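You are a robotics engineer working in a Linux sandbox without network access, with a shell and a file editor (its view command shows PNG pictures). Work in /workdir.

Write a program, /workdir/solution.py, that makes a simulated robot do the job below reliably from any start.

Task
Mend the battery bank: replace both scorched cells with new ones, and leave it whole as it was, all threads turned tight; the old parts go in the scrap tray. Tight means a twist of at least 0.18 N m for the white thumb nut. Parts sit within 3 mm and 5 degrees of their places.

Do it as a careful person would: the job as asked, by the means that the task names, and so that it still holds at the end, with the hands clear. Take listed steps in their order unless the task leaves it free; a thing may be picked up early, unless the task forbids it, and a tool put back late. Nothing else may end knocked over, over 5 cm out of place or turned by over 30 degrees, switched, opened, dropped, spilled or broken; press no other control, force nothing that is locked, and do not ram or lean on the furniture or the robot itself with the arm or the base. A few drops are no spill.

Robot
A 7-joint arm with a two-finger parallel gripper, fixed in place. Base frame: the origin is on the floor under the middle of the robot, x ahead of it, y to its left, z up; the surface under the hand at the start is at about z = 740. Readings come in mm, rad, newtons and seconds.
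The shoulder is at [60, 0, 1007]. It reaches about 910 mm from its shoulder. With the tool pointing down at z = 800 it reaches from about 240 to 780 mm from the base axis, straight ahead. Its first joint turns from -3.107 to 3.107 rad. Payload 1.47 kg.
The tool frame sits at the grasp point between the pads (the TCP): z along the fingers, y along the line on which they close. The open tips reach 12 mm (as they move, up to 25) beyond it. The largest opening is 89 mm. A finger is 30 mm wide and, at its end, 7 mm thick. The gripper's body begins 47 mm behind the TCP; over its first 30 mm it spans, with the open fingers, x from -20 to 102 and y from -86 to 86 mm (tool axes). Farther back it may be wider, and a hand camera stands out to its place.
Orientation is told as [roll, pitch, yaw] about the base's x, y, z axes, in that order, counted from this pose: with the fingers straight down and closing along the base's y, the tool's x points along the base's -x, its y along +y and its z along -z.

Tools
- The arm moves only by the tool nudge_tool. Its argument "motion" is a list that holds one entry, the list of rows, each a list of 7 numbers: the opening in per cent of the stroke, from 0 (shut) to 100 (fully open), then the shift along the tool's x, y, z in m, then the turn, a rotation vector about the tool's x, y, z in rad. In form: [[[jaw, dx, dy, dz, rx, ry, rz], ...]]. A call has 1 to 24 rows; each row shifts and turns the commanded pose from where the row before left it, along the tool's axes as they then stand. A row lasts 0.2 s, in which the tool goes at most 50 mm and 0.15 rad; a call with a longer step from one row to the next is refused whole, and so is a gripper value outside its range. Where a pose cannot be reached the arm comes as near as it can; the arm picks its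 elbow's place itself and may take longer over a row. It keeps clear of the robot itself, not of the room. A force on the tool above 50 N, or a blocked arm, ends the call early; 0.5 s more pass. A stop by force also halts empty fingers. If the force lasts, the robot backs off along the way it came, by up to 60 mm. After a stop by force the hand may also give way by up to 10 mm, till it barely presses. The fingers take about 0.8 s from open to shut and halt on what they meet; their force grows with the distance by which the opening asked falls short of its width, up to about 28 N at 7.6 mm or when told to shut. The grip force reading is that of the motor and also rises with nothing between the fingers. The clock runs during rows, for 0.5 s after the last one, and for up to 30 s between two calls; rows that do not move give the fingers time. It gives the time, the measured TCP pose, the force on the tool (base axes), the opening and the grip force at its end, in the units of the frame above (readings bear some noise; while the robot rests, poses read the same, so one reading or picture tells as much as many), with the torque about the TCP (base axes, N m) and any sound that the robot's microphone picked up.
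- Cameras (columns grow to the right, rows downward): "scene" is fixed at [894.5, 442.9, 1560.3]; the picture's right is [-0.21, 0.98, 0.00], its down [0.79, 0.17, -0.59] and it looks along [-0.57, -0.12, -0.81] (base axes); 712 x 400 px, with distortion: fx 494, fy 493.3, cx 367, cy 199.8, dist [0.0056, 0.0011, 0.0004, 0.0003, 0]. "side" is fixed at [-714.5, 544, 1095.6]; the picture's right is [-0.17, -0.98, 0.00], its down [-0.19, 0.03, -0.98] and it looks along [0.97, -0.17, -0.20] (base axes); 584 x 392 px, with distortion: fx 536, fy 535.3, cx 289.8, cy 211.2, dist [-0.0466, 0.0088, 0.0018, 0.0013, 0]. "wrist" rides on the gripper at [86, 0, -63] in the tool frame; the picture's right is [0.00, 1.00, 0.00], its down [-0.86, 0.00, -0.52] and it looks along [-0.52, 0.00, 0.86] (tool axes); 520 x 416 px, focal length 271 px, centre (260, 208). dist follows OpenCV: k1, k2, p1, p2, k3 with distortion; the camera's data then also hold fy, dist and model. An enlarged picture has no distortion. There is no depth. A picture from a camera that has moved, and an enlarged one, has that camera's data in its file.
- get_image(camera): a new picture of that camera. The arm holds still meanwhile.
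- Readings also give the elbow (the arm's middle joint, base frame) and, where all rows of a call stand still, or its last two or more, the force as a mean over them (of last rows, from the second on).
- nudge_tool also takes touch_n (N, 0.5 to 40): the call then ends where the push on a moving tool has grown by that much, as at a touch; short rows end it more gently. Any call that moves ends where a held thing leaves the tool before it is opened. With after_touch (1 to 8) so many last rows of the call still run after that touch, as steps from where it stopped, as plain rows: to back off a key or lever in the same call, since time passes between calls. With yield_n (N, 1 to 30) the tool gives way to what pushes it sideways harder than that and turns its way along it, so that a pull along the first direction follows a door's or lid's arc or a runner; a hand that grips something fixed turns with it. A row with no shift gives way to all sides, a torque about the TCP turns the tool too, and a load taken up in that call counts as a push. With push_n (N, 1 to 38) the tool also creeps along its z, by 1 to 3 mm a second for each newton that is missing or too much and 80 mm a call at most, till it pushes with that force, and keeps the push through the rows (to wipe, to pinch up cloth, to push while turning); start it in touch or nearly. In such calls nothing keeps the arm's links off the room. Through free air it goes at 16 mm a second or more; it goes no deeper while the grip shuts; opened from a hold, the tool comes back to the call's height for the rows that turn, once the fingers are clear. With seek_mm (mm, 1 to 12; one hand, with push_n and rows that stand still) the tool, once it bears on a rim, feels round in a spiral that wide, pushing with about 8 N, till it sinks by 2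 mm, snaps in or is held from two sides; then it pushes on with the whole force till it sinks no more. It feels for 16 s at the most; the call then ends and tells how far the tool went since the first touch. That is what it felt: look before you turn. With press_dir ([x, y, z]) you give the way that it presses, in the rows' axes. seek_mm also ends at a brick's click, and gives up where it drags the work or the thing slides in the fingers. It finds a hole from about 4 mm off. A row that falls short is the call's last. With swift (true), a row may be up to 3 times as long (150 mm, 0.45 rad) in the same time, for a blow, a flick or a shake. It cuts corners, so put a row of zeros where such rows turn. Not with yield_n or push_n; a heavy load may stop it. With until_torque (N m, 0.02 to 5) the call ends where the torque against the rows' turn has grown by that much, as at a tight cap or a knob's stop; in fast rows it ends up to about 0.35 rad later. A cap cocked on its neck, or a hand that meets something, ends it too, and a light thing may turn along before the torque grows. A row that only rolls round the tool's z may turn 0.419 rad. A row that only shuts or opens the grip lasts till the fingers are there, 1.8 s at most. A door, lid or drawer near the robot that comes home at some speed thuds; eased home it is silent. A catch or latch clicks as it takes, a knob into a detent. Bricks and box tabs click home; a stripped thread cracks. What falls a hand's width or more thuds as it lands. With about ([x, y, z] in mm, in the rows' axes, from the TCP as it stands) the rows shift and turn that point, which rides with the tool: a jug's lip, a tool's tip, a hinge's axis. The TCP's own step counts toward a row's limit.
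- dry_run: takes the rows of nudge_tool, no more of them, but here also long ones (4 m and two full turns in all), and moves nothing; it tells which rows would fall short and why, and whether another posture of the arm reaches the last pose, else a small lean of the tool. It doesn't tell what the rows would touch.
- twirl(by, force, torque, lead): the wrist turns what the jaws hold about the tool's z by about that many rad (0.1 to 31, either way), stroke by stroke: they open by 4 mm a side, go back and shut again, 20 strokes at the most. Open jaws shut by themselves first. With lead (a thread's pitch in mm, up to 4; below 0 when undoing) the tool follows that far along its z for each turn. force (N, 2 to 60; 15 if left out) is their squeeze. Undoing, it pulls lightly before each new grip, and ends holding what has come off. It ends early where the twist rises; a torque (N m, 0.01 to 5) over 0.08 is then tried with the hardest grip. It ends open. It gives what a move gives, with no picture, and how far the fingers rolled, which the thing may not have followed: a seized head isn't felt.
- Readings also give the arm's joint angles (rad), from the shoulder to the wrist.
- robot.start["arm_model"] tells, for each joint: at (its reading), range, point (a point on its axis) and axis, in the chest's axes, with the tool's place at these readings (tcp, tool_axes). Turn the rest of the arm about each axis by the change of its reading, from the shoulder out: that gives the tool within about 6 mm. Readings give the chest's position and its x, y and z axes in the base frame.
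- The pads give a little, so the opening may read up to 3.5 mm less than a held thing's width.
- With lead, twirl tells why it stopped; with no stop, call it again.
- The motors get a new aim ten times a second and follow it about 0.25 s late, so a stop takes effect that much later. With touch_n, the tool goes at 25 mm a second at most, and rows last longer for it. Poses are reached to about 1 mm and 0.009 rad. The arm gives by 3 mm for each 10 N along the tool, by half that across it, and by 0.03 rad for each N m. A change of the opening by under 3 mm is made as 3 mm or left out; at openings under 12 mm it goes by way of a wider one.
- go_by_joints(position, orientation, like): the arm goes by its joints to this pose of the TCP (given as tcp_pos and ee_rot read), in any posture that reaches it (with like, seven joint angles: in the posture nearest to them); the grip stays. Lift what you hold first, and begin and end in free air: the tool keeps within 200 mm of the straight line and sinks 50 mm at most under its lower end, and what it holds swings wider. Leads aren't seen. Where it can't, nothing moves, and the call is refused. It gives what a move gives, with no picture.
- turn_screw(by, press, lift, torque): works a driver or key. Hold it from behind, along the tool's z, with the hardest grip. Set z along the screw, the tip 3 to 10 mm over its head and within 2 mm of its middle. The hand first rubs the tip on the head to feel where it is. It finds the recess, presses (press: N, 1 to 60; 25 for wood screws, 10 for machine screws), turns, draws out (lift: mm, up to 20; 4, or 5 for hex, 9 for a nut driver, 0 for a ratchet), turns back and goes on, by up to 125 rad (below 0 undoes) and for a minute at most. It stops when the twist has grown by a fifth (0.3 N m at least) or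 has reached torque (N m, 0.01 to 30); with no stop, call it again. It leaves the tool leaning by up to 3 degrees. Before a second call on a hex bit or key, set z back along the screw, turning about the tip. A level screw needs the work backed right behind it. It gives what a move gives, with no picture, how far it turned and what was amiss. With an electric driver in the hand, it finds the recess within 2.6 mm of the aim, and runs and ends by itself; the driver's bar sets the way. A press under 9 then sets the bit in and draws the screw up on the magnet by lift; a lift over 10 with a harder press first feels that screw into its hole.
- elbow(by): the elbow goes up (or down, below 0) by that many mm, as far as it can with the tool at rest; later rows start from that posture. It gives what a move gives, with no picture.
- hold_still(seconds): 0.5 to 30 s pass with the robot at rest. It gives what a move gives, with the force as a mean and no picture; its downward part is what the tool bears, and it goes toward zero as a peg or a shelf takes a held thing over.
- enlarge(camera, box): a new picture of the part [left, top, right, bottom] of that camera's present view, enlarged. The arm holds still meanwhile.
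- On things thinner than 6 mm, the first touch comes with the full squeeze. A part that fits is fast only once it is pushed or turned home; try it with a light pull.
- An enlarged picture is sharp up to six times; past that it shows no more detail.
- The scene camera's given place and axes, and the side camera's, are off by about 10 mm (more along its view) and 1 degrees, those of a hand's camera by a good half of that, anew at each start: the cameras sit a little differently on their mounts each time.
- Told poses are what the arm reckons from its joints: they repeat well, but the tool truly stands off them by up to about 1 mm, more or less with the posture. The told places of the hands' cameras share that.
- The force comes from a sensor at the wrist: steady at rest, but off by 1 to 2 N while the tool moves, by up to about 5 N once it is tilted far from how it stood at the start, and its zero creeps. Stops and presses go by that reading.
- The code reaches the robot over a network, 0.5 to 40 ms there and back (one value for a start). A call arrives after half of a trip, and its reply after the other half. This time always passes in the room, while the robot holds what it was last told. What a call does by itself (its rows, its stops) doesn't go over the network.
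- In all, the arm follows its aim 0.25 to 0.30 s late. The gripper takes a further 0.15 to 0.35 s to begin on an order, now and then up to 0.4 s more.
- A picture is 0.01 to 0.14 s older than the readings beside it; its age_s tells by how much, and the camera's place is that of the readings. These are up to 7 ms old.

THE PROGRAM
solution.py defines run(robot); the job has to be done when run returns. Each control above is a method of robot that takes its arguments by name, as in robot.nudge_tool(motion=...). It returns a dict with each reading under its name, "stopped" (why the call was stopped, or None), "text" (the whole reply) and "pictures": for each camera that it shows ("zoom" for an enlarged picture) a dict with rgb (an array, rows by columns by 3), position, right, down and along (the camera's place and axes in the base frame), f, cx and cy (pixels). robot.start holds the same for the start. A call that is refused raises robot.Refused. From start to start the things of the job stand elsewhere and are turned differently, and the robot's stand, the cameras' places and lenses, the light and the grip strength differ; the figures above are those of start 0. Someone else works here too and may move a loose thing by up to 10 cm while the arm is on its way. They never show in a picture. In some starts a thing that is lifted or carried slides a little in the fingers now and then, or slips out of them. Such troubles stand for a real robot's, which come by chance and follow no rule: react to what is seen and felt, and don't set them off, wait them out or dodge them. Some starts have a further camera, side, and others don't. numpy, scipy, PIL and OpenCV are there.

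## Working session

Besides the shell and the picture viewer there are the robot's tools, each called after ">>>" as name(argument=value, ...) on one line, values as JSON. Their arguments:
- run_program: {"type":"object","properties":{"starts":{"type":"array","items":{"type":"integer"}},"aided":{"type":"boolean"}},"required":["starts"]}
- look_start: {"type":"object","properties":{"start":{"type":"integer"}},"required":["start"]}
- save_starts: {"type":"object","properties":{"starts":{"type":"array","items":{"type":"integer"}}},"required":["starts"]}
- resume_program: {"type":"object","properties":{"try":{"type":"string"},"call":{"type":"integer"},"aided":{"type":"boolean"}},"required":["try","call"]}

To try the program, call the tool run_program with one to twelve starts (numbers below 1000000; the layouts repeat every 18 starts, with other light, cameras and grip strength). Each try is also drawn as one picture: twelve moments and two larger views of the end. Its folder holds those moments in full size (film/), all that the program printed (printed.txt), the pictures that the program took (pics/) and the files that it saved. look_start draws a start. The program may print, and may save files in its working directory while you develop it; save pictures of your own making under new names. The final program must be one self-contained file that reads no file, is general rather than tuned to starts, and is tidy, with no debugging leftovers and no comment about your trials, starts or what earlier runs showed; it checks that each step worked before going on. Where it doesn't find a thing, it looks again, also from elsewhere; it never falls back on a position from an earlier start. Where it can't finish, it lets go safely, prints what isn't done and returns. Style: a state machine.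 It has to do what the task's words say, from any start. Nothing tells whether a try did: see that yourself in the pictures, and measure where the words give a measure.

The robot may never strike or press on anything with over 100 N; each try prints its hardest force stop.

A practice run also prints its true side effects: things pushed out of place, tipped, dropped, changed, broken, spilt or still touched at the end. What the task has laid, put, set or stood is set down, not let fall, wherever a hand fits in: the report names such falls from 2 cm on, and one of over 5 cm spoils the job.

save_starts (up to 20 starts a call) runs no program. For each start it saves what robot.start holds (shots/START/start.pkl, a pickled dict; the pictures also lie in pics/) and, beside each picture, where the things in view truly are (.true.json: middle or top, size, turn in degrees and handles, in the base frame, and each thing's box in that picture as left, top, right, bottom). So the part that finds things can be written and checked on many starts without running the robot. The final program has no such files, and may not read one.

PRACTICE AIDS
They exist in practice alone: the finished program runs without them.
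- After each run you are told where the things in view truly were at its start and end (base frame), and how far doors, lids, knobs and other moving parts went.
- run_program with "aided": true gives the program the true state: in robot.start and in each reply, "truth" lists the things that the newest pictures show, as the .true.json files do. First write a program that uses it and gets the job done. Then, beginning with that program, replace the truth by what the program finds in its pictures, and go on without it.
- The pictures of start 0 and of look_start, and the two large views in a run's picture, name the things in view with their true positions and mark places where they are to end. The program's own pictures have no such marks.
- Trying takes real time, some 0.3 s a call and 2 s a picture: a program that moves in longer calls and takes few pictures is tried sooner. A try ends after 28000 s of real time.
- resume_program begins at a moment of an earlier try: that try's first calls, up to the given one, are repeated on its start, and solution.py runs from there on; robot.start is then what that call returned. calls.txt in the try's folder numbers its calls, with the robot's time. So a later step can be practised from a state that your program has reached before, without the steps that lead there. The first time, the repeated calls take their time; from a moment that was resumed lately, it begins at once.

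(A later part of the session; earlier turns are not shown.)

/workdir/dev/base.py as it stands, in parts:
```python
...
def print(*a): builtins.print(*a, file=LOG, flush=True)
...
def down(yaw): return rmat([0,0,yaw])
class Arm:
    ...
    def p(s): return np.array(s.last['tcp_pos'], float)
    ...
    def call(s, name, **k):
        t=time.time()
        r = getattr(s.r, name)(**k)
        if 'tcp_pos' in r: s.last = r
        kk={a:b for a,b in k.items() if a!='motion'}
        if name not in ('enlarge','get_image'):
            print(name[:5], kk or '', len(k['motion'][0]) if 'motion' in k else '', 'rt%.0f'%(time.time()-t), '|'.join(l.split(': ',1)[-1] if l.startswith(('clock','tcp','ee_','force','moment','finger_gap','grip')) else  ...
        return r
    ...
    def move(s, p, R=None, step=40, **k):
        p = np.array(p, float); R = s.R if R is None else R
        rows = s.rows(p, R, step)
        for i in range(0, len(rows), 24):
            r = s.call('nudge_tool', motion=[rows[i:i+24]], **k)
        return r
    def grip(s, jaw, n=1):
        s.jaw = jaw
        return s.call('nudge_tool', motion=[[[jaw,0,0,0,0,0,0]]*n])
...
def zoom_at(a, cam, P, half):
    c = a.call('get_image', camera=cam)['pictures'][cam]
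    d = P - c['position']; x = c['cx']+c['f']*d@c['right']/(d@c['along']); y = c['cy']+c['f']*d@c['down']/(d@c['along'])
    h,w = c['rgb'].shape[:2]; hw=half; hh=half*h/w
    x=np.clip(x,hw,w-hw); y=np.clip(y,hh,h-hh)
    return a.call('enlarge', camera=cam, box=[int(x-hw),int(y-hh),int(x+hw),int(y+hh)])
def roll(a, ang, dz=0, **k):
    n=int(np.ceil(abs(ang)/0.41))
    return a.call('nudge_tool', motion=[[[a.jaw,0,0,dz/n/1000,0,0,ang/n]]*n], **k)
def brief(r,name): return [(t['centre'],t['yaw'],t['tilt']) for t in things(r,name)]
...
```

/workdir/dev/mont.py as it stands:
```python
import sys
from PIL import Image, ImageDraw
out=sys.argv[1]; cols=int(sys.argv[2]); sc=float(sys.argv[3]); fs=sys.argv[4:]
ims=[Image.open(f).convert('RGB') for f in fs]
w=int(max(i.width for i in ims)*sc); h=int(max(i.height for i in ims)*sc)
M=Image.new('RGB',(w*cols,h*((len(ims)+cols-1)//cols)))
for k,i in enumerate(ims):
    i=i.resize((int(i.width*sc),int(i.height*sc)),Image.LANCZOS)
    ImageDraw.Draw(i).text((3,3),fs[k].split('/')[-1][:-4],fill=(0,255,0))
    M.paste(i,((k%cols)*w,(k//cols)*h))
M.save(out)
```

View /tmp/m.png

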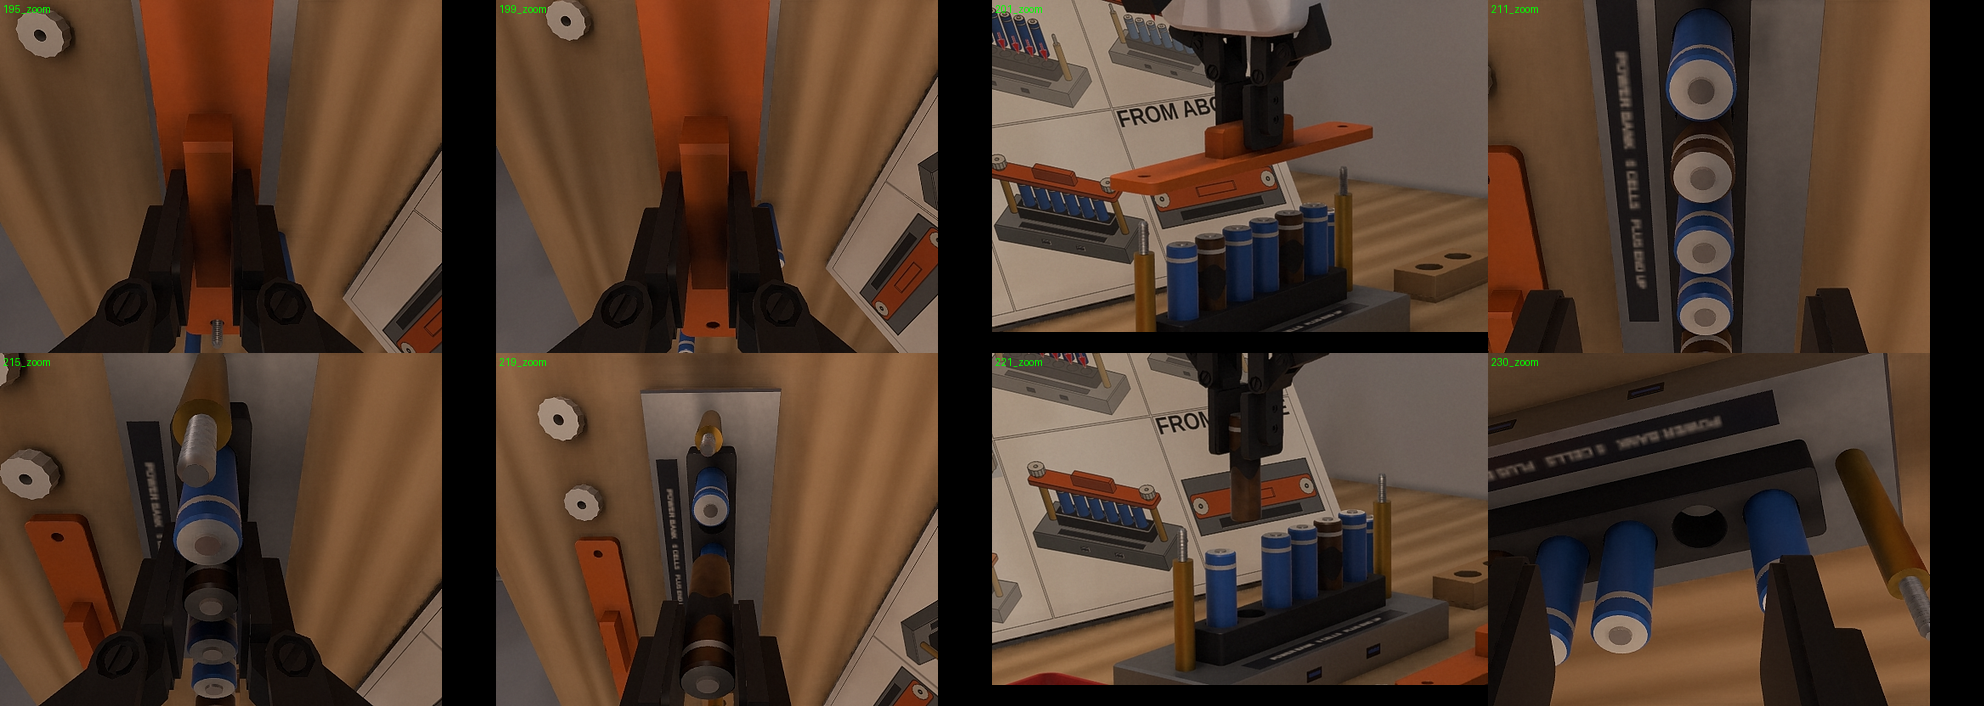

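View /workdir/runs/006_start0/film.png

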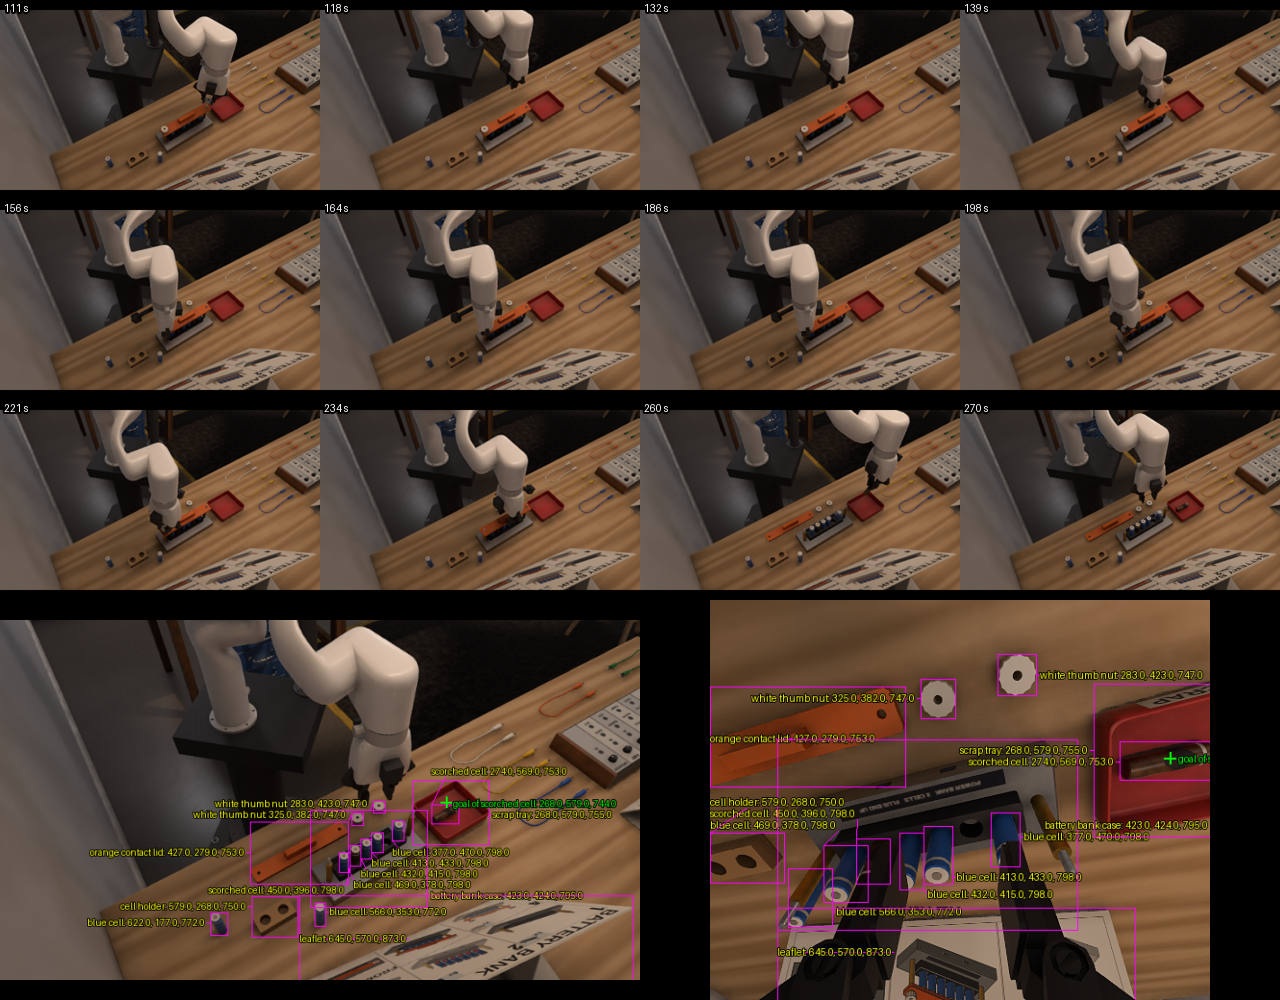

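```bash
cd /workdir; sed -n 174,193p runs/006_start0/calls.txt | tr '\n' ';'; cat dev/base.py - > solution.py <<'EOF'
def run(robot):
    a = Arm(robot); a.last=robot.hold_still(seconds=0.5); a.jaw=0
    c = np.array([422.7,424,0.]); u=np.array([-1,1,0])/2**.5; v=np.array([1,1,0])/2**.5
    R=down(np.radians(-45))
    def st(): print(brief(a.last,'scorched cell'))
    P=c+u*39
    a.call('get_image',camera='side')
    a.move(P+Z*880,R,step=3,touch_n=20); st()
    a.move(P+Z*910,R); st()
    P=c+u*220
    a.move(P+Z*910,R); st()
    a.move(P+Z*820,R); st()
    zoom_at(a,'side',P+Z*790,50)
    a.move(P+Z*790,R,step=2,touch_n=3); st()
    zoom_at(a,'side',P+Z*790,50)
    a.grip(45); st()
    zoom_at(a,'side',P+Z*790,50)
    a.move(P+Z*910,R); st()
EOF
```

```text
174 248.8 s get_image;175 248.9 s enlarge;176 250.8 s nudge_tool;177 252.9 s nudge_tool;178 252.9 s get_image;179 253.0 s enlarge;180 256.9 s nudge_tool;181 257.8 s nudge_tool;182 257.8 s get_image;183 257.9 s enlarge;184 257.9 s get_image;185 257.9 s enlarge;186 260.2 s nudge_tool;187 261.5 s nudge_tool;188 264.2 s nudge_tool;189 266.3 s nudge_tool;190 267.6 s nudge_tool;191 270.1 s nudge_tool;192 270.1 s get_image;193 270.2 s enlarge;
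```

>>> resume_program(try="006_start0", call=179, aided=true)

```text
start 0: the program ran to its end; ended at 267 s after 15 calls; force stops 0; side effects: none; picture: runs/007_start0/film.png
truly, at the start (base frame, mm): blue cell middle [378.0, 470.0, 798.0], turned -45.0 degrees; blue cell middle [566.0, 353.0, 772.0], turned 104.0 degrees; blue cell middle [414.0, 433.0, 798.0], turned -45.0 degrees; blue cell middle [433.0, 414.0, 798.0], turned -45.0 degrees; blue cell middle [622.0, 177.0, 772.0], turned 6.0 degrees; blue cell middle [470.0, 378.0, 798.0], turned -45.0 degrees; orange contact lid middle [424.0, 424.0, 844.0], turned -45.0 degrees; white thumb nut middle [354.0, 493.0, 846.0], turned -45.0 degrees; white thumb nut middle [493.0, 354.0, 846.0], turned -45.0 degrees; scorched cell middle [396.0, 451.0, 798.0], turned -45.0 degrees; scorched cell middle [451.0, 396.0, 798.0], turned -45.0 degrees; scrap tray top [268.0, 579.0, 744.0], turned -45.0 degrees; scrap tray middle [268.0, 579.0, 755.0], turned -45.0 degrees; white patch lead middle [47.0, 631.0, 742.0]; battery bank case middle [424.0, 424.0, 795.0], turned -45.0 degrees; yellow patch lead middle [125.0, 709.0, 742.0]
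truly, at the end (base frame, mm): blue cell middle [377.0, 470.0, 798.0], turned -45.0 degrees; blue cell middle [566.0, 353.0, 772.0], turned 104.0 degrees; blue cell middle [413.0, 433.0, 798.0], turned -45.0 degrees; blue cell middle [432.0, 415.0, 798.0], turned -45.0 degrees; blue cell middle [622.0, 177.0, 772.0], turned 6.0 degrees; blue cell middle [469.0, 378.0, 798.0], turned -45.0 degrees; orange contact lid middle [427.0, 279.0, 753.0], turned -45.0 degrees; white thumb nut middle [283.0, 423.0, 747.0], turned -126.0 degrees; white thumb nut middle [325.0, 382.0, 747.0], turned 28.0 degrees; scorched cell middle [271.0, 583.0, 753.0], turned 44.0 degrees; scorched cell middle [450.0, 396.0, 798.0], turned -45.0 degrees; scrap tray top [268.0, 579.0, 744.0], turned -45.0 degrees; scrap tray middle [268.0, 579.0, 755.0], turned -45.0 degrees; yellow patch lead middle [125.0, 709.0, 742.0]; battery bank case middle [423.0, 424.0, 795.0], turned -45.0 degrees; blue patch lead middle [202.0, 786.0, 742.0]
```

```bash
cd /workdir; d=$(ls -d runs/* | tail -1); cut -c1-200 $d/log.txt | head -42;  python3 dev/mont.py /tmp/m.png 4 0.85 $(ls $d/pics/*zoom.png | tail -3)
```

```text
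nudge {'touch_n': 20} 17 rt4 258.0|[395.1,451.6,880.1]|[-0.005,0.004,-0.777]|[0.2,-0.5,-0.7]|[0.07,0.02,-0.01]|18.4|27.7 q7 -1.34 q3 0.305
[([394.0, 453.0, 847.0], -44.0, 1), ([450.0, 396.0, 798.0], -45.0, 0)]
nudge  1 rt1 258.7|[395.6,451.1,909.5]|[0.0,-0.002,-0.785]|[0.3,-0.7,-1.0]|[0.1,0.01,-0.01]|18.4|27.9 q7 -1.337 q3 0.312
[([395.0, 452.0, 877.0], -45.0, 0), ([450.0, 396.0, 798.0], -45.0, 0)]
nudge  5 rt2 260.3|[268.8,579.9,910.0]|[0.002,-0.002,-0.787]|[0.8,-0.6,-0.9]|[0.09,0.08,0.0]|18.1|27.6 q7 -1.014 q3 0.326
[([274.0, 575.0, 880.0], -36.0, 37), ([450.0, 396.0, 798.0], -45.0, 0)]
nudge  3 rt1 261.4|[265.2,580.2,821.1]|[0.001,0.002,-0.785]|[-0.1,-0.4,-0.5]|[0.07,0.01,0.01]|18.1|27.8 q7 -0.984 q3 0.312
[([270.0, 575.0, 791.0], -36.0, 37), ([450.0, 396.0, 798.0], -45.0, 0)]
nudge {'touch_n': 3} 16 rt2 263.9|[266.8,580.0,805.0]|[-0.002,0.003,-0.786]|[0.3,-0.4,0.0]|[0.1,0.01,0.0]|18.1|27.7|stopped in row 10: touch q7 -0.984 q3 0.309
[([272.0, 575.0, 775.0], -36.0, 37), ([450.0, 396.0, 798.0], -45.0, 0)]
nudge  1 rt1 265.3|[266.7,580.0,804.9]|[-0.002,0.003,-0.786]|[0.2,-0.5,-0.3]|[0.08,0.01,0.0]|40.1|0.1 q7 -0.984 q3 0.309
[([271.0, 583.0, 753.0], 44.0, 90), ([450.0, 396.0, 798.0], -45.0, 0)]
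nudge  3 rt1 266.7|[267.0,579.6,910.0]|[0.002,-0.002,-0.787]|[0.2,-0.7,-0.2]|[0.1,0.0,0.01]|40.1|0.0 q7 -1.007 q3 0.349
[([271.0, 583.0, 753.0], 44.0, 90), ([450.0, 396.0, 798.0], -45.0, 0)]
```

View /tmp/m.png

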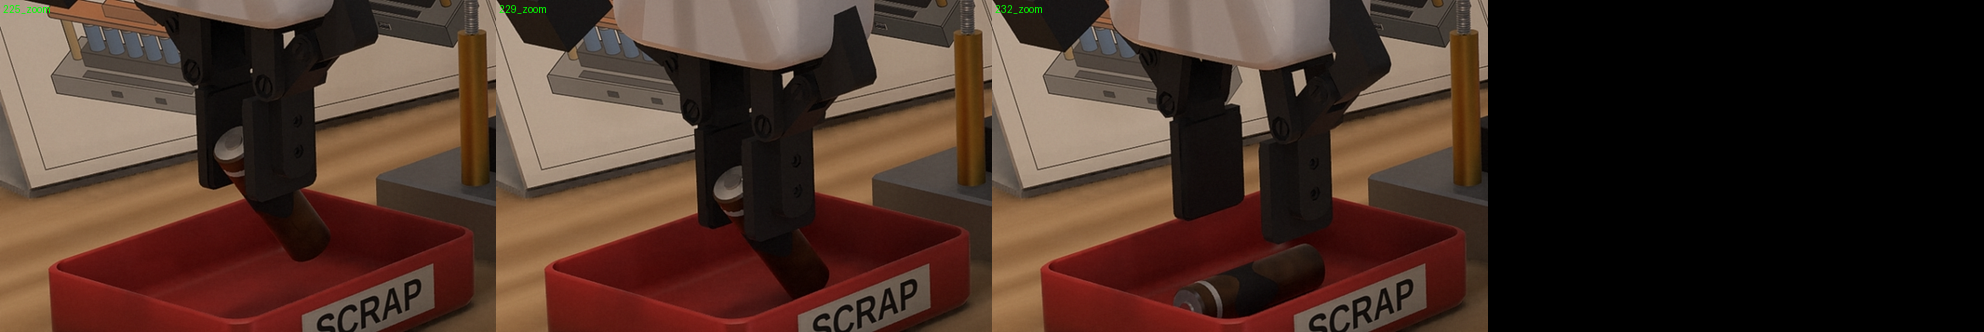

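```bash
cd /workdir; cat dev/base.py - > solution.py <<'EOF'
def run(robot):
    a = Arm(robot); a.last=robot.hold_still(seconds=0.5); a.jaw=45
    c = np.array([422.8,424,0.]); u=np.array([-1,1,0])/2**.5; v=np.array([1,1,0])/2**.5
    R=down(np.radians(-45))
    def st(n='blue cell'): print(brief(a.last,n))
    a.move(c+Z*940,R)
    P=c-u*39
    a.move(P+Z*940,R); a.move(P+Z*831,R); a.grip(0); a.move(P+Z*935,R,step=20)
    P=c+u*220+v*25
    a.move(P+Z*935,R); a.move(P+Z*815,R); a.move(P+Z*790,R,step=2,touch_n=2); a.grip(45); st('scorched cell')
    a.move(P+Z*935,R)
    for S,k,off in (([622,177,0.],39,0*u),([566,353,0.],-39,2*u+1*v)):
        S=np.array(S)
        a.move(S+Z*935,R); a.move(S+Z*805,R); a.grip(0); a.move(S+Z*935,R)
        P=c+u*k+off
        a.move(P+Z*935,R); a.move(P+Z*860,R); a.move(P+Z*860,R)
        a.call('get_image',camera='wrist'); st()
        r=a.move(P+Z*825,R,step=2,touch_n=3); st()
        if a.p[2]>835:
            a.call('nudge_tool',motion=[[[0]*7]*4],push_n=8,seek_mm=5); st()
            a.move(a.p*[1,1,0]+Z*825,R,step=2,touch_n=5); st()
        a.grip(45); a.move(P+Z*935,R); st()
    P=np.array([427.2,279.1,0])
    a.move(P+Z*935,R); a.move(P+Z*776,R); a.grip(0); a.move(P+Z*900,R)
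    P=c+1.5*u+1.5*v
    a.move(P+Z*900,R); a.move(P+Z*890,R)
    a.move(P+Z*860,R,step=2,touch_n=3); st('orange contact lid')
    if a.p[2]>871:
        a.call('nudge_tool',motion=[[[0]*7]*4],push_n=8,seek_mm=5); st('orange contact lid')
        a.move(a.p*[1,1,0]+Z*860,R,step=2,touch_n=5); st('orange contact lid')
    a.grip(45); a.move(P+Z*935,R); st('orange contact lid'); st('battery bank case')
EOF
```

```text
(no output)
```

>>> resume_program(try="006_start0", call=193, aided=true)

```text
start 0: the program ran to its end; ended at 369 s after 48 calls; force stops 0; side effects: none; picture: runs/008_start0/film.png
truly, at the start (base frame, mm): blue cell middle [378.0, 470.0, 798.0], turned -45.0 degrees; blue cell middle [566.0, 353.0, 772.0], turned 104.0 degrees; blue cell middle [414.0, 433.0, 798.0], turned -45.0 degrees; blue cell middle [433.0, 414.0, 798.0], turned -45.0 degrees; blue cell middle [622.0, 177.0, 772.0], turned 6.0 degrees; blue cell middle [470.0, 378.0, 798.0], turned -45.0 degrees; orange contact lid middle [424.0, 424.0, 844.0], turned -45.0 degrees; white thumb nut middle [354.0, 493.0, 846.0], turned -45.0 degrees; white thumb nut middle [493.0, 354.0, 846.0], turned -45.0 degrees; scorched cell middle [396.0, 451.0, 798.0], turned -45.0 degrees; scorched cell middle [451.0, 396.0, 798.0], turned -45.0 degrees; scrap tray top [268.0, 579.0, 744.0], turned -45.0 degrees; scrap tray middle [268.0, 579.0, 755.0], turned -45.0 degrees; white patch lead middle [47.0, 631.0, 742.0]; battery bank case middle [424.0, 424.0, 795.0], turned -45.0 degrees; yellow patch lead middle [125.0, 709.0, 742.0]
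truly, at the end (base frame, mm): blue cell middle [376.0, 470.0, 798.0], turned -45.0 degrees; blue cell middle [450.0, 397.0, 798.0], turned 104.0 degrees; blue cell middle [413.0, 434.0, 798.0], turned -45.0 degrees; blue cell middle [432.0, 415.0, 798.0], turned -45.0 degrees; blue cell middle [394.0, 452.0, 798.0], turned 11.0 degrees; blue cell middle [468.0, 378.0, 798.0], turned -45.0 degrees; orange contact lid middle [422.0, 423.0, 844.0], turned -45.0 degrees; white thumb nut middle [283.0, 423.0, 747.0], turned -126.0 degrees; white thumb nut middle [325.0, 382.0, 747.0], turned 28.0 degrees; scorched cell middle [274.0, 569.0, 753.0], turned -136.0 degrees; scorched cell middle [283.0, 598.0, 776.0], turned -45.0 degrees; scrap tray top [268.0, 579.0, 744.0], turned -45.0 degrees; battery bank case middle [422.0, 424.0, 795.0], turned -45.0 degrees; leaflet middle [645.0, 570.0, 873.0], turned -55.0 degrees; scrap tray middle [268.0, 579.0, 755.0], turned -45.0 degrees; cell holder middle [579.0, 268.0, 750.0], turned -45.0 degrees
```

```bash
cd /workdir; d=$(ls -d runs/* | tail -1); grep -E "touch|seek|^\[" $d/log.txt | cut -c1-420 | sed 's/\.0//g'; tail -1 $d/calls.txt
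```

```text
nudge {'touch_n': 2} 13 rt2 286.6|[284.7,597.7,808.6]|[-002,005,-0.782]|[0,-0.3,0.2]|[07,-01,02]|18.4|27.8|stopped in row 6: touch q7 -0.983 q3 0.367
[([274, 569, 753], -136, 90), ([283, 598, 776], -45, 0)]
[([377, 470, 798], -45, 0), ([566, 353, 772], 104, 0), ([413, 433, 798], -45, 0), ([432, 415, 798], -45, 0), ([395, 452, 828], 7, 0), ([469, 378, 798], -45, 0)]
nudge {'touch_n': 3} 18 rt3 305.4|[395.7,451.8,849.3]|[-005,-004,-0.784]|[-0.1,-0.8,0.1]|[04,01,0]|18.4|28|stopped in row 8: touch q7 -1.281 q3 0.386
[([377, 470, 798], -45, 0), ([566, 353, 772], 104, 0), ([413, 433, 798], -45, 0), ([432, 415, 798], -45, 0), ([395, 452, 818], 7, 0), ([469, 378, 798], -45, 0)]
nudge {'push_n': 8, 'seek_mm': 5} 4 rt25 323.8|[394.1,451.1,830]|[021,0,-0.752]|[2.8,0.9,3.1]|[0.13,-0.14,-03]|18.1|27.8|the tool went since the first touch: [-1.5,-0.7,-0.3] q7 -1.292 q3 0.394
[([376, 470, 798], -45, 0), ([566, 353, 772], 104, 0), ([413, 434, 798], -45, 0), ([432, 415, 798], -45, 0), ([394, 452, 799], 12, 1), ([468, 378, 798], -45, 0)]
nudge {'touch_n': 5} 3 rt2 325|[394.5,451.4,830]|[011,002,-0.763]|[0.1,-0.9,-0.1]|[03,-06,0]|18.1|28.1|stopped in row 3: touch q7 -1.285 q3 0.394
[([376, 470, 798], -45, 0), ([566, 353, 772], 104, 0), ([413, 434, 798], -45, 0), ([432, 415, 798], -45, 0), ([394, 452, 799], 11, 0), ([468, 378, 798], -45, 0)]
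[([376, 470, 798], -45, 0), ([566, 353, 772], 104, 0), ([413, 434, 798], -45, 0), ([432, 415, 798], -45, 0), ([394, 452, 798], 11, 0), ([468, 378, 798], -45, 0)]
[([376, 470, 798], -45, 0), ([449, 399, 828], 104, 1), ([413, 434, 798], -45, 0), ([432, 415, 798], -45, 0), ([394, 452, 798], 11, 0), ([468, 378, 798], -45, 0)]
nudge {'touch_n': 3} 18 rt2 339.9|[450,398.3,850.3]|[003,002,-0.787]|[-0.1,-0.3,0.1]|[05,-02,-01]|18.1|28.5|stopped in row 8: touch q7 -1.414 q3 0.407
[([376, 470, 798], -45, 0), ([449, 399, 819], 104, 1), ([413, 434, 798], -45, 0), ([432, 415, 798], -45, 0), ([394, 452, 798], 11, 0), ([468, 378, 798], -45, 0)]
nudge {'push_n': 8, 'seek_mm': 5} 4 rt6 344.7|[449.7,396.6,830.2]|[004,-008,-0.785]|[-0.4,-0.9,0.5]|[03,0,0]|18.1|27.7|the tool went since the first touch: [-0.5,-2.7,-20]|stopped in row 4: it sank and bears again,or is held from two sides; the commanded pose is now the measured one q7 -1.393 q3 0.394
[([376, 470, 798], -45, 0), ([449, 397, 799], 104, 1), ([413, 434, 798], -45, 0), ([432, 415, 798], -45, 0), ([394, 452, 798], 11, 0), ([468, 378, 798], -45, 0)]
nudge {'touch_n': 5} 3 rt2 345.9|[449.6,396.5,830.2]|[002,-008,-0.785]|[-0.4,-0.8,0.2]|[04,-02,01]|18.1|28.5|stopped in row 3: touch q7 -1.393 q3 0.394
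[([376, 470, 798], -45, 0), ([449, 397, 799], 104, 1), ([413, 434, 798], -45, 0), ([432, 415, 798], -45, 0), ([394, 452, 798], 11, 0), ([468, 378, 798], -45, 0)]
[([376, 470, 798], -45, 0), ([450, 397, 798], 104, 0), ([413, 434, 798], -45, 0), ([432, 415, 798], -45, 0), ([394, 452, 798], 11, 0), ([468, 378, 798], -45, 0)]
nudge {'touch_n': 3} 15 rt1 357.7|[422.8,425.6,885.6]|[-002,0,-0.787]|[-0.3,-0.4,-1.1]|[07,-05,-02]|14.1|28.1|stopped in row 4: touch q7 -1.342 q3 0.475
[([423, 425, 863], -45, 0)]
nudge {'push_n': 8, 'seek_mm': 5} 4 rt12 365.5|[421.5,423.2,867.2]|[018,-001,-0.792]|[1.1,1.3,-1.4]|[0.11,-0.12,0.15]|14.1|27.8|the tool went since the first touch: [-1.6,-1.9,0.1]|stopped in row 4: it sank and bears again,or is held from two sides; the commanded pose is now the measured one q7 -1.323 q3 0.469
[([422, 423, 844], -45, 1)]
nudge {'touch_n': 5} 4 rt2 366.9|[421.6,423.4,867.1]|[012,-001,-0.791]|[0,-0.1,0.1]|[0.14,03,0.12]|14.1|27.7|stopped in row 4: touch q7 -1.325 q3 0.471
[([422, 423, 844], -45, 1)]
[([422, 423, 844], -45, 0)]
[([422, 424, 795], -45, 0)]
241 369.0 s nudge_tool
```

```bash
cd /workdir; cat dev/base.py - > solution.py <<'EOF'
def run(robot):
    a = Arm(robot); a.last=robot.hold_still(seconds=0.5); a.jaw=45
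    c = np.array([422.2,423.9,0.]); u=np.array([-1,1,0])/2**.5; v=np.array([1,1,0])/2**.5
    R=down(np.radians(-45))
    def st(n='white thumb nut'): print(brief(a.last,n))
    for S,k,off in (([283,423,0.],98,0*u),([325,382,0.],-98,1.5*u+1*v)):
        S=np.array(S)
        a.move(S+Z*900,R); a.move(S+Z*768,R); a.grip(0); a.move(S+Z*900,R)
        P=c+u*k+off
        a.move(P+Z*900,R); a.move(P+Z*884,R)
        a.call('get_image',camera='wrist'); st()
        r=a.move(P+Z*868,R,step=2,touch_n=3); st()
        if a.p[2]>875:
            a.call('nudge_tool',motion=[[[0]*7]*4],push_n=6,seek_mm=4); st()
        roll(a,-1.9-a.last['joint angles'][6]); st()
        for i in range(12):
            n=10
            r=a.call('nudge_tool', motion=[[[0,0,0,0.0000625,0,0,0.393]]*n], until_torque=0.12, **({'push_n':3} if (i==0 and k<0) else {})); st()
            if r['stopped']: break
            if i==0:
                z=a.p[2]
                r=a.call('nudge_tool', motion=[[[0,0,0,-0.001,0,0,0]]*4], touch_n=3)
                a.call('nudge_tool', motion=[[[0,0,0,(a.p[2]-z)/1000,0,0,0]]])
            a.grip(43); roll(a,-3.93); a.grip(0)
        if k>0:
            a.call('twirl',by=3,torque=0.3,lead=1.0,force=20); st()
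        else:
            a.call('nudge_tool', motion=[[[0,0,0,0,0,0,-0.03]]*1]); 
            for j in range(5): a.call('nudge_tool', motion=[[[0,0,0,0,0,0,0.03]]*2]); st()
        a.grip(45); a.move(P+Z*900); a.move(P+Z*900,R)
EOF
```

```text
(no output)
```

>>> resume_program(try="008_start0", call=241, aided=true)

```text
start 0: the program ran to its end; ended at 574 s after 110 calls; force stops 0; side effects: none; picture: runs/009_start0/film.png
truly, at the start (base frame, mm): blue cell middle [378.0, 470.0, 798.0], turned -45.0 degrees; blue cell middle [566.0, 353.0, 772.0], turned 104.0 degrees; blue cell middle [414.0, 433.0, 798.0], turned -45.0 degrees; blue cell middle [433.0, 414.0, 798.0], turned -45.0 degrees; blue cell middle [622.0, 177.0, 772.0], turned 6.0 degrees; blue cell middle [470.0, 378.0, 798.0], turned -45.0 degrees; orange contact lid middle [424.0, 424.0, 844.0], turned -45.0 degrees; white thumb nut middle [354.0, 493.0, 846.0], turned -45.0 degrees; white thumb nut middle [493.0, 354.0, 846.0], turned -45.0 degrees; scorched cell middle [396.0, 451.0, 798.0], turned -45.0 degrees; scorched cell middle [451.0, 396.0, 798.0], turned -45.0 degrees; scrap tray top [268.0, 579.0, 744.0], turned -45.0 degrees; scrap tray middle [268.0, 579.0, 755.0], turned -45.0 degrees; white patch lead middle [47.0, 631.0, 742.0]; battery bank case middle [424.0, 424.0, 795.0], turned -45.0 degrees; yellow patch lead middle [125.0, 709.0, 742.0]
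truly, at the end (base frame, mm): blue cell middle [376.0, 469.0, 798.0], turned -45.0 degrees; blue cell middle [449.0, 395.0, 798.0], turned 104.0 degrees; blue cell middle [413.0, 432.0, 798.0], turned -45.0 degrees; blue cell middle [431.0, 414.0, 798.0], turned -45.0 degrees; blue cell middle [394.0, 451.0, 798.0], turned 11.0 degrees; blue cell middle [468.0, 377.0, 798.0], turned -45.0 degrees; orange contact lid middle [421.0, 424.0, 844.0], turned -46.0 degrees; white thumb nut middle [353.0, 492.0, 846.0], turned -148.0 degrees; white thumb nut middle [491.0, 353.0, 846.0], turned 16.0 degrees; scorched cell middle [274.0, 569.0, 753.0], turned -136.0 degrees; scorched cell middle [283.0, 598.0, 776.0], turned -45.0 degrees; scrap tray top [268.0, 579.0, 744.0], turned -45.0 degrees; battery bank case middle [422.0, 423.0, 795.0], turned -45.0 degrees; cell holder middle [579.0, 268.0, 750.0], turned -45.0 degrees; leaflet middle [645.0, 570.0, 873.0], turned -55.0 degrees; scrap tray middle [268.0, 579.0, 755.0], turned -45.0 degrees
```

```bash
cd /workdir; d=$(ls -d runs/* | tail -1); grep -E -A1 "touch|seek|until|twirl" $d/log.txt | grep -v '^--' | cut -c1-330 | sed 's/ q3.*//'; tail -16 $d/log.txt | cut -c1-150
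```

```text
nudge {'touch_n': 3} 9 rt3 379.4|[352.9,494.3,872.6]|[-0.002,0.002,-0.785]|[0.1,3.0,0.0]|[0.01,-0.01,-0.01]|25.6|27.9|stopped in row 8: touch q7 -1.129
[([353.0, 494.0, 852.0], -126.0, 0), ([325.0, 382.0, 747.0], 28.0, 0)]
nudge {'until_torque': 0.12} 10 rt4 382.9|[352.8,492.9,871.3]|[0.002,0.0,2.333]|[-1.1,-0.2,-3.5]|[0.07,-0.09,0.01]|26.0|27.4 q7 1.854
[([352.0, 493.0, 852.0], 11.0, 0), ([325.0, 382.0, 747.0], 28.0, 0)]
nudge {'touch_n': 3} 4 rt2 384.2|[352.8,492.9,871.3]|[0.002,0.0,2.337]|[-1.1,-1.2,-1.7]|[0.04,-0.06,-0.02]|26.0|27.3|stopped in row 4: touch q7 1.852
nudge  1 rt1 384.9|[352.8,492.9,871.3]|[0.002,0.0,2.337]|[-0.9,-1.0,-0.7]|[0.06,-0.08,-0.03]|26.0|28.0 q7 1.852
nudge {'until_torque': 0.12} 10 rt5 392.4|[352.8,492.8,871.3]|[-0.002,0.0,2.335]|[-0.8,-0.5,2.5]|[0.04,-0.01,0.02]|25.3|27.7 q7 1.857
[([352.0, 493.0, 851.0], 146.0, 0), ([325.0, 382.0, 747.0], 28.0, 0)]
nudge {'until_torque': 0.12} 10 rt5 400.2|[352.6,492.7,870.0]|[0.0,0.002,2.333]|[-0.6,-0.3,2.2]|[0.03,-0.04,0.01]|26.0|27.7 q7 1.864
[([352.0, 493.0, 851.0], -79.0, 0), ([325.0, 382.0, 747.0], 28.0, 0)]
nudge {'until_torque': 0.12} 10 rt5 407.9|[352.5,493.0,869.0]|[0.005,-0.002,2.337]|[-3.0,-1.3,-0.2]|[0.04,-0.02,0.0]|25.3|27.8 q7 1.852
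[([352.0, 493.0, 850.0], 56.0, 0), ([325.0, 382.0, 747.0], 28.0, 0)]
nudge {'until_torque': 0.12} 10 rt4 415.7|[352.5,493.2,868.0]|[0.002,0.0,2.332]|[-3.3,-1.6,2.2]|[0.03,-0.07,0.02]|26.0|28.3 q7 1.861
[([353.0, 493.0, 849.0], -170.0, 0), ([325.0, 382.0, 747.0], 28.0, 0)]
nudge {'until_torque': 0.12} 10 rt6 424.1|[352.6,493.3,867.1]|[0.002,-0.002,2.337]|[-1.3,-0.4,1.5]|[0.03,-0.05,0.01]|25.3|28.1 q7 1.859
[([353.0, 493.0, 849.0], -35.0, 0), ([325.0, 382.0, 747.0], 28.0, 0)]
nudge {'until_torque': 0.12} 10 rt5 431.9|[352.7,492.9,866.1]|[0.002,-0.001,2.337]|[-0.6,-0.1,2.6]|[0.02,-0.06,0.01]|25.6|28.1 q7 1.859
[([353.0, 493.0, 848.0], 99.0, 0), ([325.0, 382.0, 747.0], 28.0, 0)]
nudge {'until_torque': 0.12} 10 rt4 439.5|[352.6,493.3,864.4]|[-0.002,-0.002,2.337]|[-1.8,0.2,-0.2]|[0.03,-0.06,-0.04]|25.3|28.1 q7 1.861
[([353.0, 493.0, 847.0], -126.0, 0), ([325.0, 382.0, 747.0], 28.0, 0)]
nudge {'until_torque': 0.12} 10 rt6 447.3|[353.0,492.6,864.1]|[-0.002,0.0,2.339]|[-1.4,-0.4,2.3]|[-0.01,-0.09,0.04]|25.6|28.0 q7 1.854
[([353.0, 493.0, 847.0], 9.0, 0), ([325.0, 382.0, 747.0], 28.0, 0)]
nudge {'until_torque': 0.12} 10 rt7 455.5|[352.4,492.5,864.0]|[0.0,0.0,-2.449]|[0.0,0.7,0.3]|[0.01,-0.12,-0.06]|25.3|28.3|stopped in row 7: the torque grew by the amount asked; the commanded pose is now the measured one q7 0.449
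[([353.0, 493.0, 846.0], -129.0, 0), ([325.0, 382.0, 747.0], 28.0, 0)]
twirl {'by': 3, 'torque': 0.3, 'lead': 1.0, 'force': 20}  rt18 467.7|[352.9,492.7,864.0]|[0.0,0.0,-2.82]|[-0.6,-0.1,-0.1]|[0.01,-0.11,-0.02]|38.0|0.0|fingers rolled: 0.175|strokes: 2|stopped: the twist at the wrist rose to the torque asked for q7 0.798
[([352.0, 493.0, 846.0], -148.0, 0), ([325.0, 382.0, 747.0], 28.0, 0)]
nudge {'touch_n': 3} 9 rt4 484.6|[491.9,354.9,873.3]|[0.0,0.0,-0.785]|[0.2,-0.7,0.3]|[0.0,-0.1,-0.03]|25.3|27.3|stopped in row 8: touch q7 -1.504
[([352.0, 493.0, 846.0], -148.0, 0), ([492.0, 355.0, 852.0], 28.0, 0)]
nudge {'until_torque': 0.12, 'push_n': 3} 10 rt5 488.2|[492.7,352.6,872.7]|[0.0,0.002,1.955]|[0.1,-3.5,3.9]|[0.02,-0.19,0.01]|25.6|27.8 q7 1.855
[([352.0, 493.0, 846.0], -148.0, 0), ([492.0, 355.0, 852.0], 163.0, 0)]
nudge {'touch_n': 3} 4 rt2 489.2|[492.7,352.6,872.7]|[0.0,0.002,1.95]|[-0.2,0.2,0.4]|[0.03,-0.08,-0.02]|25.6|28.1|stopped in row 2: touch q7 1.861
nudge  1 rt1 489.9|[492.7,352.6,872.7]|[0.0,0.002,1.951]|[-0.4,0.2,0.2]|[0.04,-0.08,-0.03]|25.6|27.7 q7 1.861
nudge {'until_torque': 0.12} 10 rt4 497.7|[490.9,356.2,872.6]|[-0.002,-0.003,1.951]|[-1.2,5.3,0.8]|[0.19,-0.03,0.02]|25.6|27.9 q7 1.864
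[([352.0, 493.0, 846.0], -148.0, 0), ([491.0, 355.0, 851.0], -62.0, 0)]
nudge {'until_torque': 0.12} 10 rt5 506.1|[490.9,355.2,871.8]|[-0.002,-0.004,1.95]|[-2.3,4.8,1.6]|[0.11,-0.1,0.0]|25.6|27.8 q7 1.868
[([352.0, 493.0, 846.0], -148.0, 0), ([491.0, 354.0, 851.0], 72.0, 0)]
nudge {'until_torque': 0.12} 10 rt4 513.9|[491.0,354.9,870.2]|[0.002,-0.007,1.948]|[-4.0,3.2,1.4]|[0.09,-0.02,0.01]|26.0|28.0 q7 1.868
[([352.0, 493.0, 846.0], -148.0, 0), ([491.0, 354.0, 850.0], -154.0, 0)]
nudge {'until_torque': 0.12} 10 rt5 522.3|[490.5,355.7,869.4]|[0.004,-0.003,1.948]|[-4.8,1.8,1.9]|[0.17,-0.03,0.01]|25.3|27.4 q7 1.871
[([352.0, 493.0, 846.0], -148.0, 0), ([491.0, 354.0, 849.0], -20.0, 0)]
nudge {'until_torque': 0.12} 10 rt5 530.3|[490.9,355.6,868.6]|[0.004,-0.003,1.949]|[-4.2,2.3,2.1]|[0.17,-0.05,0.01]|26.0|27.8 q7 1.869
[([353.0, 493.0, 846.0], -148.0, 0), ([491.0, 354.0, 849.0], 115.0, 0)]
nudge {'until_torque': 0.12} 10 rt5 538.3|[490.8,355.2,867.2]|[0.002,-0.003,1.951]|[-4.1,2.2,-0.2]|[0.25,-0.05,0.0]|25.3|28.2 q7 1.869
[([353.0, 493.0, 846.0], -148.0, 0), ([491.0, 354.0, 848.0], -111.0, 0)]
nudge {'until_torque': 0.12} 10 rt5 546.4|[490.9,355.0,866.4]|[0.002,-0.002,1.946]|[-4.0,2.1,1.3]|[0.25,-0.07,0.01]|26.0|27.8 q7 1.873
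[([353.0, 493.0, 846.0], -148.0, 0), ([491.0, 354.0, 847.0], 23.0, 0)]
nudge {'until_torque': 0.12} 10 rt5 554.6|[490.8,355.0,865.5]|[0.0,-0.004,1.946]|[-4.5,2.2,1.3]|[0.2,-0.15,0.01]|25.3|27.7 q7 1.873
[([353.0, 493.0, 846.0], -148.0, 0), ([491.0, 354.0, 847.0], 157.0, 0)]
nudge {'until_torque': 0.12} 10 rt3 562.1|[491.6,353.5,864.2]|[-0.001,-0.002,-2.812]|[1.5,1.3,0.1]|[0.08,-0.09,-0.07]|25.6|28.1|stopped in row 8: the torque grew by the amount asked; the commanded pose is now the measured one q7 0.422
[([353.0, 492.0, 846.0], -148.0, 0), ([491.0, 354.0, 846.0], 29.0, 0)]
nudge {'until_torque': 0.12} 10 rt3 562.1|[491.6,353.5,864.2]|[-0.001,-0.002,-2.812]|[1.5,1.3,0.1]|[0.08,-0.09,-0.07]|25.6|28.1|stopped in row 8: the 
[([353.0, 492.0, 846.0], -148.0, 0), ([491.0, 354.0, 846.0], 29.0, 0)]
nudge  1 rt1 562.9|[491.5,353.4,864.2]|[-0.002,-0.001,-2.775]|[2.6,2.1,0.1]|[-0.06,-0.32,-0.05]|25.6|27.7 q7 0.389 q3 0.215
nudge  2 rt2 563.8|[491.4,353.3,864.2]|[0.0,-0.002,-2.833]|[2.9,2.5,0.1]|[-0.09,-0.24,0.06]|25.6|28.4 q7 0.445 q3 0.204
[([353.0, 492.0, 846.0], -148.0, 0), ([491.0, 354.0, 846.0], 28.0, 0)]
nudge  2 rt2 564.8|[491.3,353.2,864.2]|[0.002,-0.002,-2.896]|[1.5,1.1,-0.1]|[0.12,-0.08,0.06]|25.3|27.4 q7 0.506 q3 0.195
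[([353.0, 492.0, 846.0], -148.0, 0), ([491.0, 354.0, 846.0], 25.0, 0)]
nudge  2 rt2 565.7|[491.3,353.2,864.2]|[0.002,-0.002,-2.953]|[2.3,1.3,0.0]|[0.14,-0.06,0.02]|25.3|28.2 q7 0.56 q3 0.187
[([353.0, 492.0, 846.0], -148.0, 0), ([491.0, 354.0, 846.0], 22.0, 0)]
nudge  2 rt2 566.6|[491.3,353.2,864.2]|[0.001,0.0,-3.014]|[2.1,1.1,0.0]|[-0.04,-0.1,0.09]|25.3|28.3 q7 0.618 q3 0.176
[([353.0, 492.0, 846.0], -148.0, 0), ([491.0, 354.0, 846.0], 18.0, 0)]
nudge  2 rt2 567.6|[491.2,353.1,864.2]|[0.0,-0.002,-3.07]|[2.5,1.2,0.1]|[0.19,-0.07,0.1]|25.3|28.4 q7 0.668 q3 0.169
[([353.0, 492.0, 846.0], -148.0, 0), ([491.0, 353.0, 846.0], 16.0, 0)]
nudge  1 rt2 568.9|[490.3,352.9,864.2]|[0.0,-0.002,-3.079]|[-0.4,-0.3,0.0]|[0.06,-0.07,-0.01]|40.1|0.0 q7 0.677 q3 0.168
nudge  1 rt1 569.7|[490.7,356.0,899.6]|[0.0,-0.002,-3.079]|[-0.4,-0.2,-0.1]|[0.05,-0.09,0.0]|40.1|0.0 q7 0.675 q3 0.175
nudge  17 rt2 573.6|[491.7,356.1,899.3]|[-0.003,0.0,-0.784]|[-0.4,-0.3,0.1]|[0.06,-0.09,-0.01]|40.1|0.1 q7 -1.515 q3 0.515
```

```bash
cd /workdir; grep -n "56[2-4]\.[0-9] s" runs/009_start0/calls.txt; cat dev/base.py - > solution.py <<'EOF'
def run(robot):
    a = Arm(robot); a.last=robot.hold_still(seconds=0.5); a.jaw=0
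    for j in range(26):
        r=robot.nudge_tool(motion=[[[0,0,0,0,0,0,0.025]]*2])
        ms=[r['moment'][2]]+[robot.hold_still(seconds=0.5)['moment'][2] for _ in range(2)]
        print(round(r['ee_rot'][2],3), ms, r['force'], r['finger_gap'], brief(r,'white thumb nut')[1][1], brief(r,'battery bank case'), brief(r,'orange contact lid')[0][1], r['stopped'], [l for l in r['text'].split('\n') if 'sound' in l or 'hear' in l])
EOF
```

```text
342:342 562.1 s nudge_tool
343:343 562.9 s nudge_tool
344:344 563.8 s nudge_tool
345:345 564.8 s nudge_tool
```

>>> resume_program(try="009_start0", call=342, aided=true)

```text
start 0: the program ran to its end; ended at 641 s after 79 calls; force stops 0; side effects: bank lid is still touched; bank nut is still touched; picture: runs/010_start0/film.png
truly, at the start (base frame, mm): blue cell middle [378.0, 470.0, 798.0], turned -45.0 degrees; blue cell middle [566.0, 353.0, 772.0], turned 104.0 degrees; blue cell middle [414.0, 433.0, 798.0], turned -45.0 degrees; blue cell middle [433.0, 414.0, 798.0], turned -45.0 degrees; blue cell middle [622.0, 177.0, 772.0], turned 6.0 degrees; blue cell middle [470.0, 378.0, 798.0], turned -45.0 degrees; orange contact lid middle [424.0, 424.0, 844.0], turned -45.0 degrees; white thumb nut middle [354.0, 493.0, 846.0], turned -45.0 degrees; white thumb nut middle [493.0, 354.0, 846.0], turned -45.0 degrees; scorched cell middle [396.0, 451.0, 798.0], turned -45.0 degrees; scorched cell middle [451.0, 396.0, 798.0], turned -45.0 degrees; scrap tray top [268.0, 579.0, 744.0], turned -45.0 degrees; scrap tray middle [268.0, 579.0, 755.0], turned -45.0 degrees; white patch lead middle [47.0, 631.0, 742.0]; battery bank case middle [424.0, 424.0, 795.0], turned -45.0 degrees; yellow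 patch lead middle [125.0, 709.0, 742.0]
truly, at the end (base frame, mm): blue cell middle [376.0, 469.0, 798.0], turned -46.0 degrees; blue cell middle [448.0, 395.0, 798.0], turned 103.0 degrees; blue cell middle [412.0, 432.0, 798.0], turned -46.0 degrees; blue cell middle [431.0, 413.0, 798.0], turned -46.0 degrees; blue cell middle [394.0, 451.0, 798.0], turned 11.0 degrees; blue cell middle [467.0, 376.0, 798.0], turned -45.0 degrees; orange contact lid middle [421.0, 423.0, 844.0], turned -46.0 degrees; white thumb nut middle [353.0, 492.0, 846.0], turned -148.0 degrees; white thumb nut middle [490.0, 352.0, 846.0], turned -7.0 degrees; scorched cell middle [274.0, 569.0, 753.0], turned -136.0 degrees; scorched cell middle [283.0, 598.0, 776.0], turned -45.0 degrees; scrap tray top [268.0, 579.0, 744.0], turned -45.0 degrees; battery bank case middle [421.0, 422.0, 795.0], turned -46.0 degrees; cell holder middle [579.0, 268.0, 750.0], turned -45.0 degrees; leaflet middle [645.0, 570.0, 873.0], turned -55.0 degrees; scrap tray middle [268.0, 579.0, 755.0], turned -45.0 degrees
```

```bash
cd /workdir; d=$(ls -d runs/* | tail -1); cut -c1-200 $d/log.txt
```

```text
-2.852 [0.02, 0.02, -0.03] [2.8, 1.8, 0.1] 25.3 27.0 [([422.0, 423.0, 795.0], -45.0, 0)] -46.0 None []
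-2.902 [0.05, -0.02, -0.05] [1.3, 1.3, 0.0] 25.3 25.0 [([422.0, 423.0, 795.0], -45.0, 0)] -46.0 None []
-2.952 [0.1, 0.07, -0.04] [2.3, 0.8, -0.1] 25.3 22.0 [([422.0, 423.0, 795.0], -45.0, 0)] -46.0 None []
-3.002 [0.05, -0.02, 0.02] [2.9, 1.2, -0.1] 25.3 20.0 [([422.0, 423.0, 795.0], -45.0, 0)] -46.0 None []
-3.051 [0.03, -0.05, -0.05] [2.7, 0.4, 0.0] 25.3 17.0 [([422.0, 423.0, 795.0], -45.0, 0)] -46.0 None []
-3.098 [0.14, 0.03, -0.07] [3.0, 1.4, 0.1] 25.3 15.0 [([422.0, 423.0, 795.0], -45.0, 0)] -46.0 None []
3.135 [0.08, -0.01, -0.02] [2.8, -0.1, 0.1] 25.3 13.0 [([422.0, 423.0, 795.0], -45.0, 0)] -46.0 None []
3.084 [0.15, 0.03, 0.07] [0.5, -0.9, 0.4] 25.3 10.0 [([422.0, 423.0, 795.0], -45.0, 0)] -46.0 None []
3.037 [0.21, 0.13, 0.05] [-0.8, -1.8, 1.1] 25.3 8.0 [([422.0, 423.0, 795.0], -45.0, 0)] -46.0 None []
2.99 [0.24, 0.03, 0.12] [-0.1, -0.4, 0.1] 25.3 6.0 [([422.0, 423.0, 795.0], -45.0, 0)] -46.0 None []
2.936 [0.21, 0.14, 0.03] [0.0, -0.8, 0.0] 24.9 3.0 [([422.0, 423.0, 795.0], -45.0, 0)] -46.0 None []
2.889 [0.35, 0.19, 0.11] [0.0, -0.9, -0.1] 25.3 1.0 [([422.0, 423.0, 795.0], -45.0, 0)] -46.0 None []
2.841 [0.26, 0.28, 0.04] [-1.0, -1.0, 0.5] 25.3 -1.0 [([422.0, 423.0, 795.0], -45.0, 0)] -46.0 None []
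2.791 [0.35, 0.27, 0.22] [-1.1, -0.9, 0.1] 25.3 -2.0 [([421.0, 423.0, 795.0], -45.0, 0)] -46.0 None []
2.744 [0.41, 0.32, 0.2] [-0.5, -2.9, 0.0] 25.6 -3.0 [([421.0, 422.0, 795.0], -46.0, 0)] -46.0 None []
2.689 [0.24, 0.21, 0.18] [-1.4, -2.6, 2.2] 25.6 -3.0 [([421.0, 422.0, 795.0], -46.0, 0)] -46.0 None []
2.639 [0.23, 0.24, 0.19] [-3.7, -1.5, 1.2] 25.6 -4.0 [([421.0, 422.0, 795.0], -46.0, 0)] -46.0 None []
2.592 [0.35, 0.21, 0.18] [-4.0, -1.5, 0.9] 26.0 -5.0 [([421.0, 422.0, 795.0], -46.0, 0)] -46.0 None []
2.538 [0.18, 0.21, 0.16] [-4.4, -2.6, 1.6] 26.0 -5.0 [([421.0, 422.0, 795.0], -46.0, 0)] -46.0 None []
2.489 [0.3, 0.14, 0.16] [-3.7, -2.4, 1.2] 26.0 -5.0 [([421.0, 422.0, 795.0], -46.0, 0)] -46.0 None []
2.44 [0.19, 0.16, 0.09] [-1.8, -0.2, 0.0] 25.6 -5.0 [([421.0, 423.0, 795.0], -46.0, 0)] -46.0 None []
2.39 [0.16, 0.16, 0.04] [-3.8, -1.4, 0.9] 25.6 -5.0 [([421.0, 422.0, 795.0], -46.0, 0)] -46.0 None []
2.335 [0.14, 0.05, 0.0] [-0.5, 0.2, 0.0] 25.3 -5.0 [([421.0, 422.0, 795.0], -46.0, 0)] -46.0 None []
2.284 [0.21, 0.11, 0.03] [-0.3, -0.2, -0.1] 25.3 -6.0 [([421.0, 422.0, 795.0], -46.0, 0)] -46.0 None []
2.239 [0.3, 0.26, 0.1] [-0.7, -0.4, 0.1] 25.3 -6.0 [([421.0, 422.0, 795.0], -46.0, 0)] -46.0 None []
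2.19 [0.31, 0.24, 0.21] [-3.0, -1.7, 0.5] 25.3 -7.0 [([421.0, 422.0, 795.0], -46.0, 0)] -46.0 None []
```

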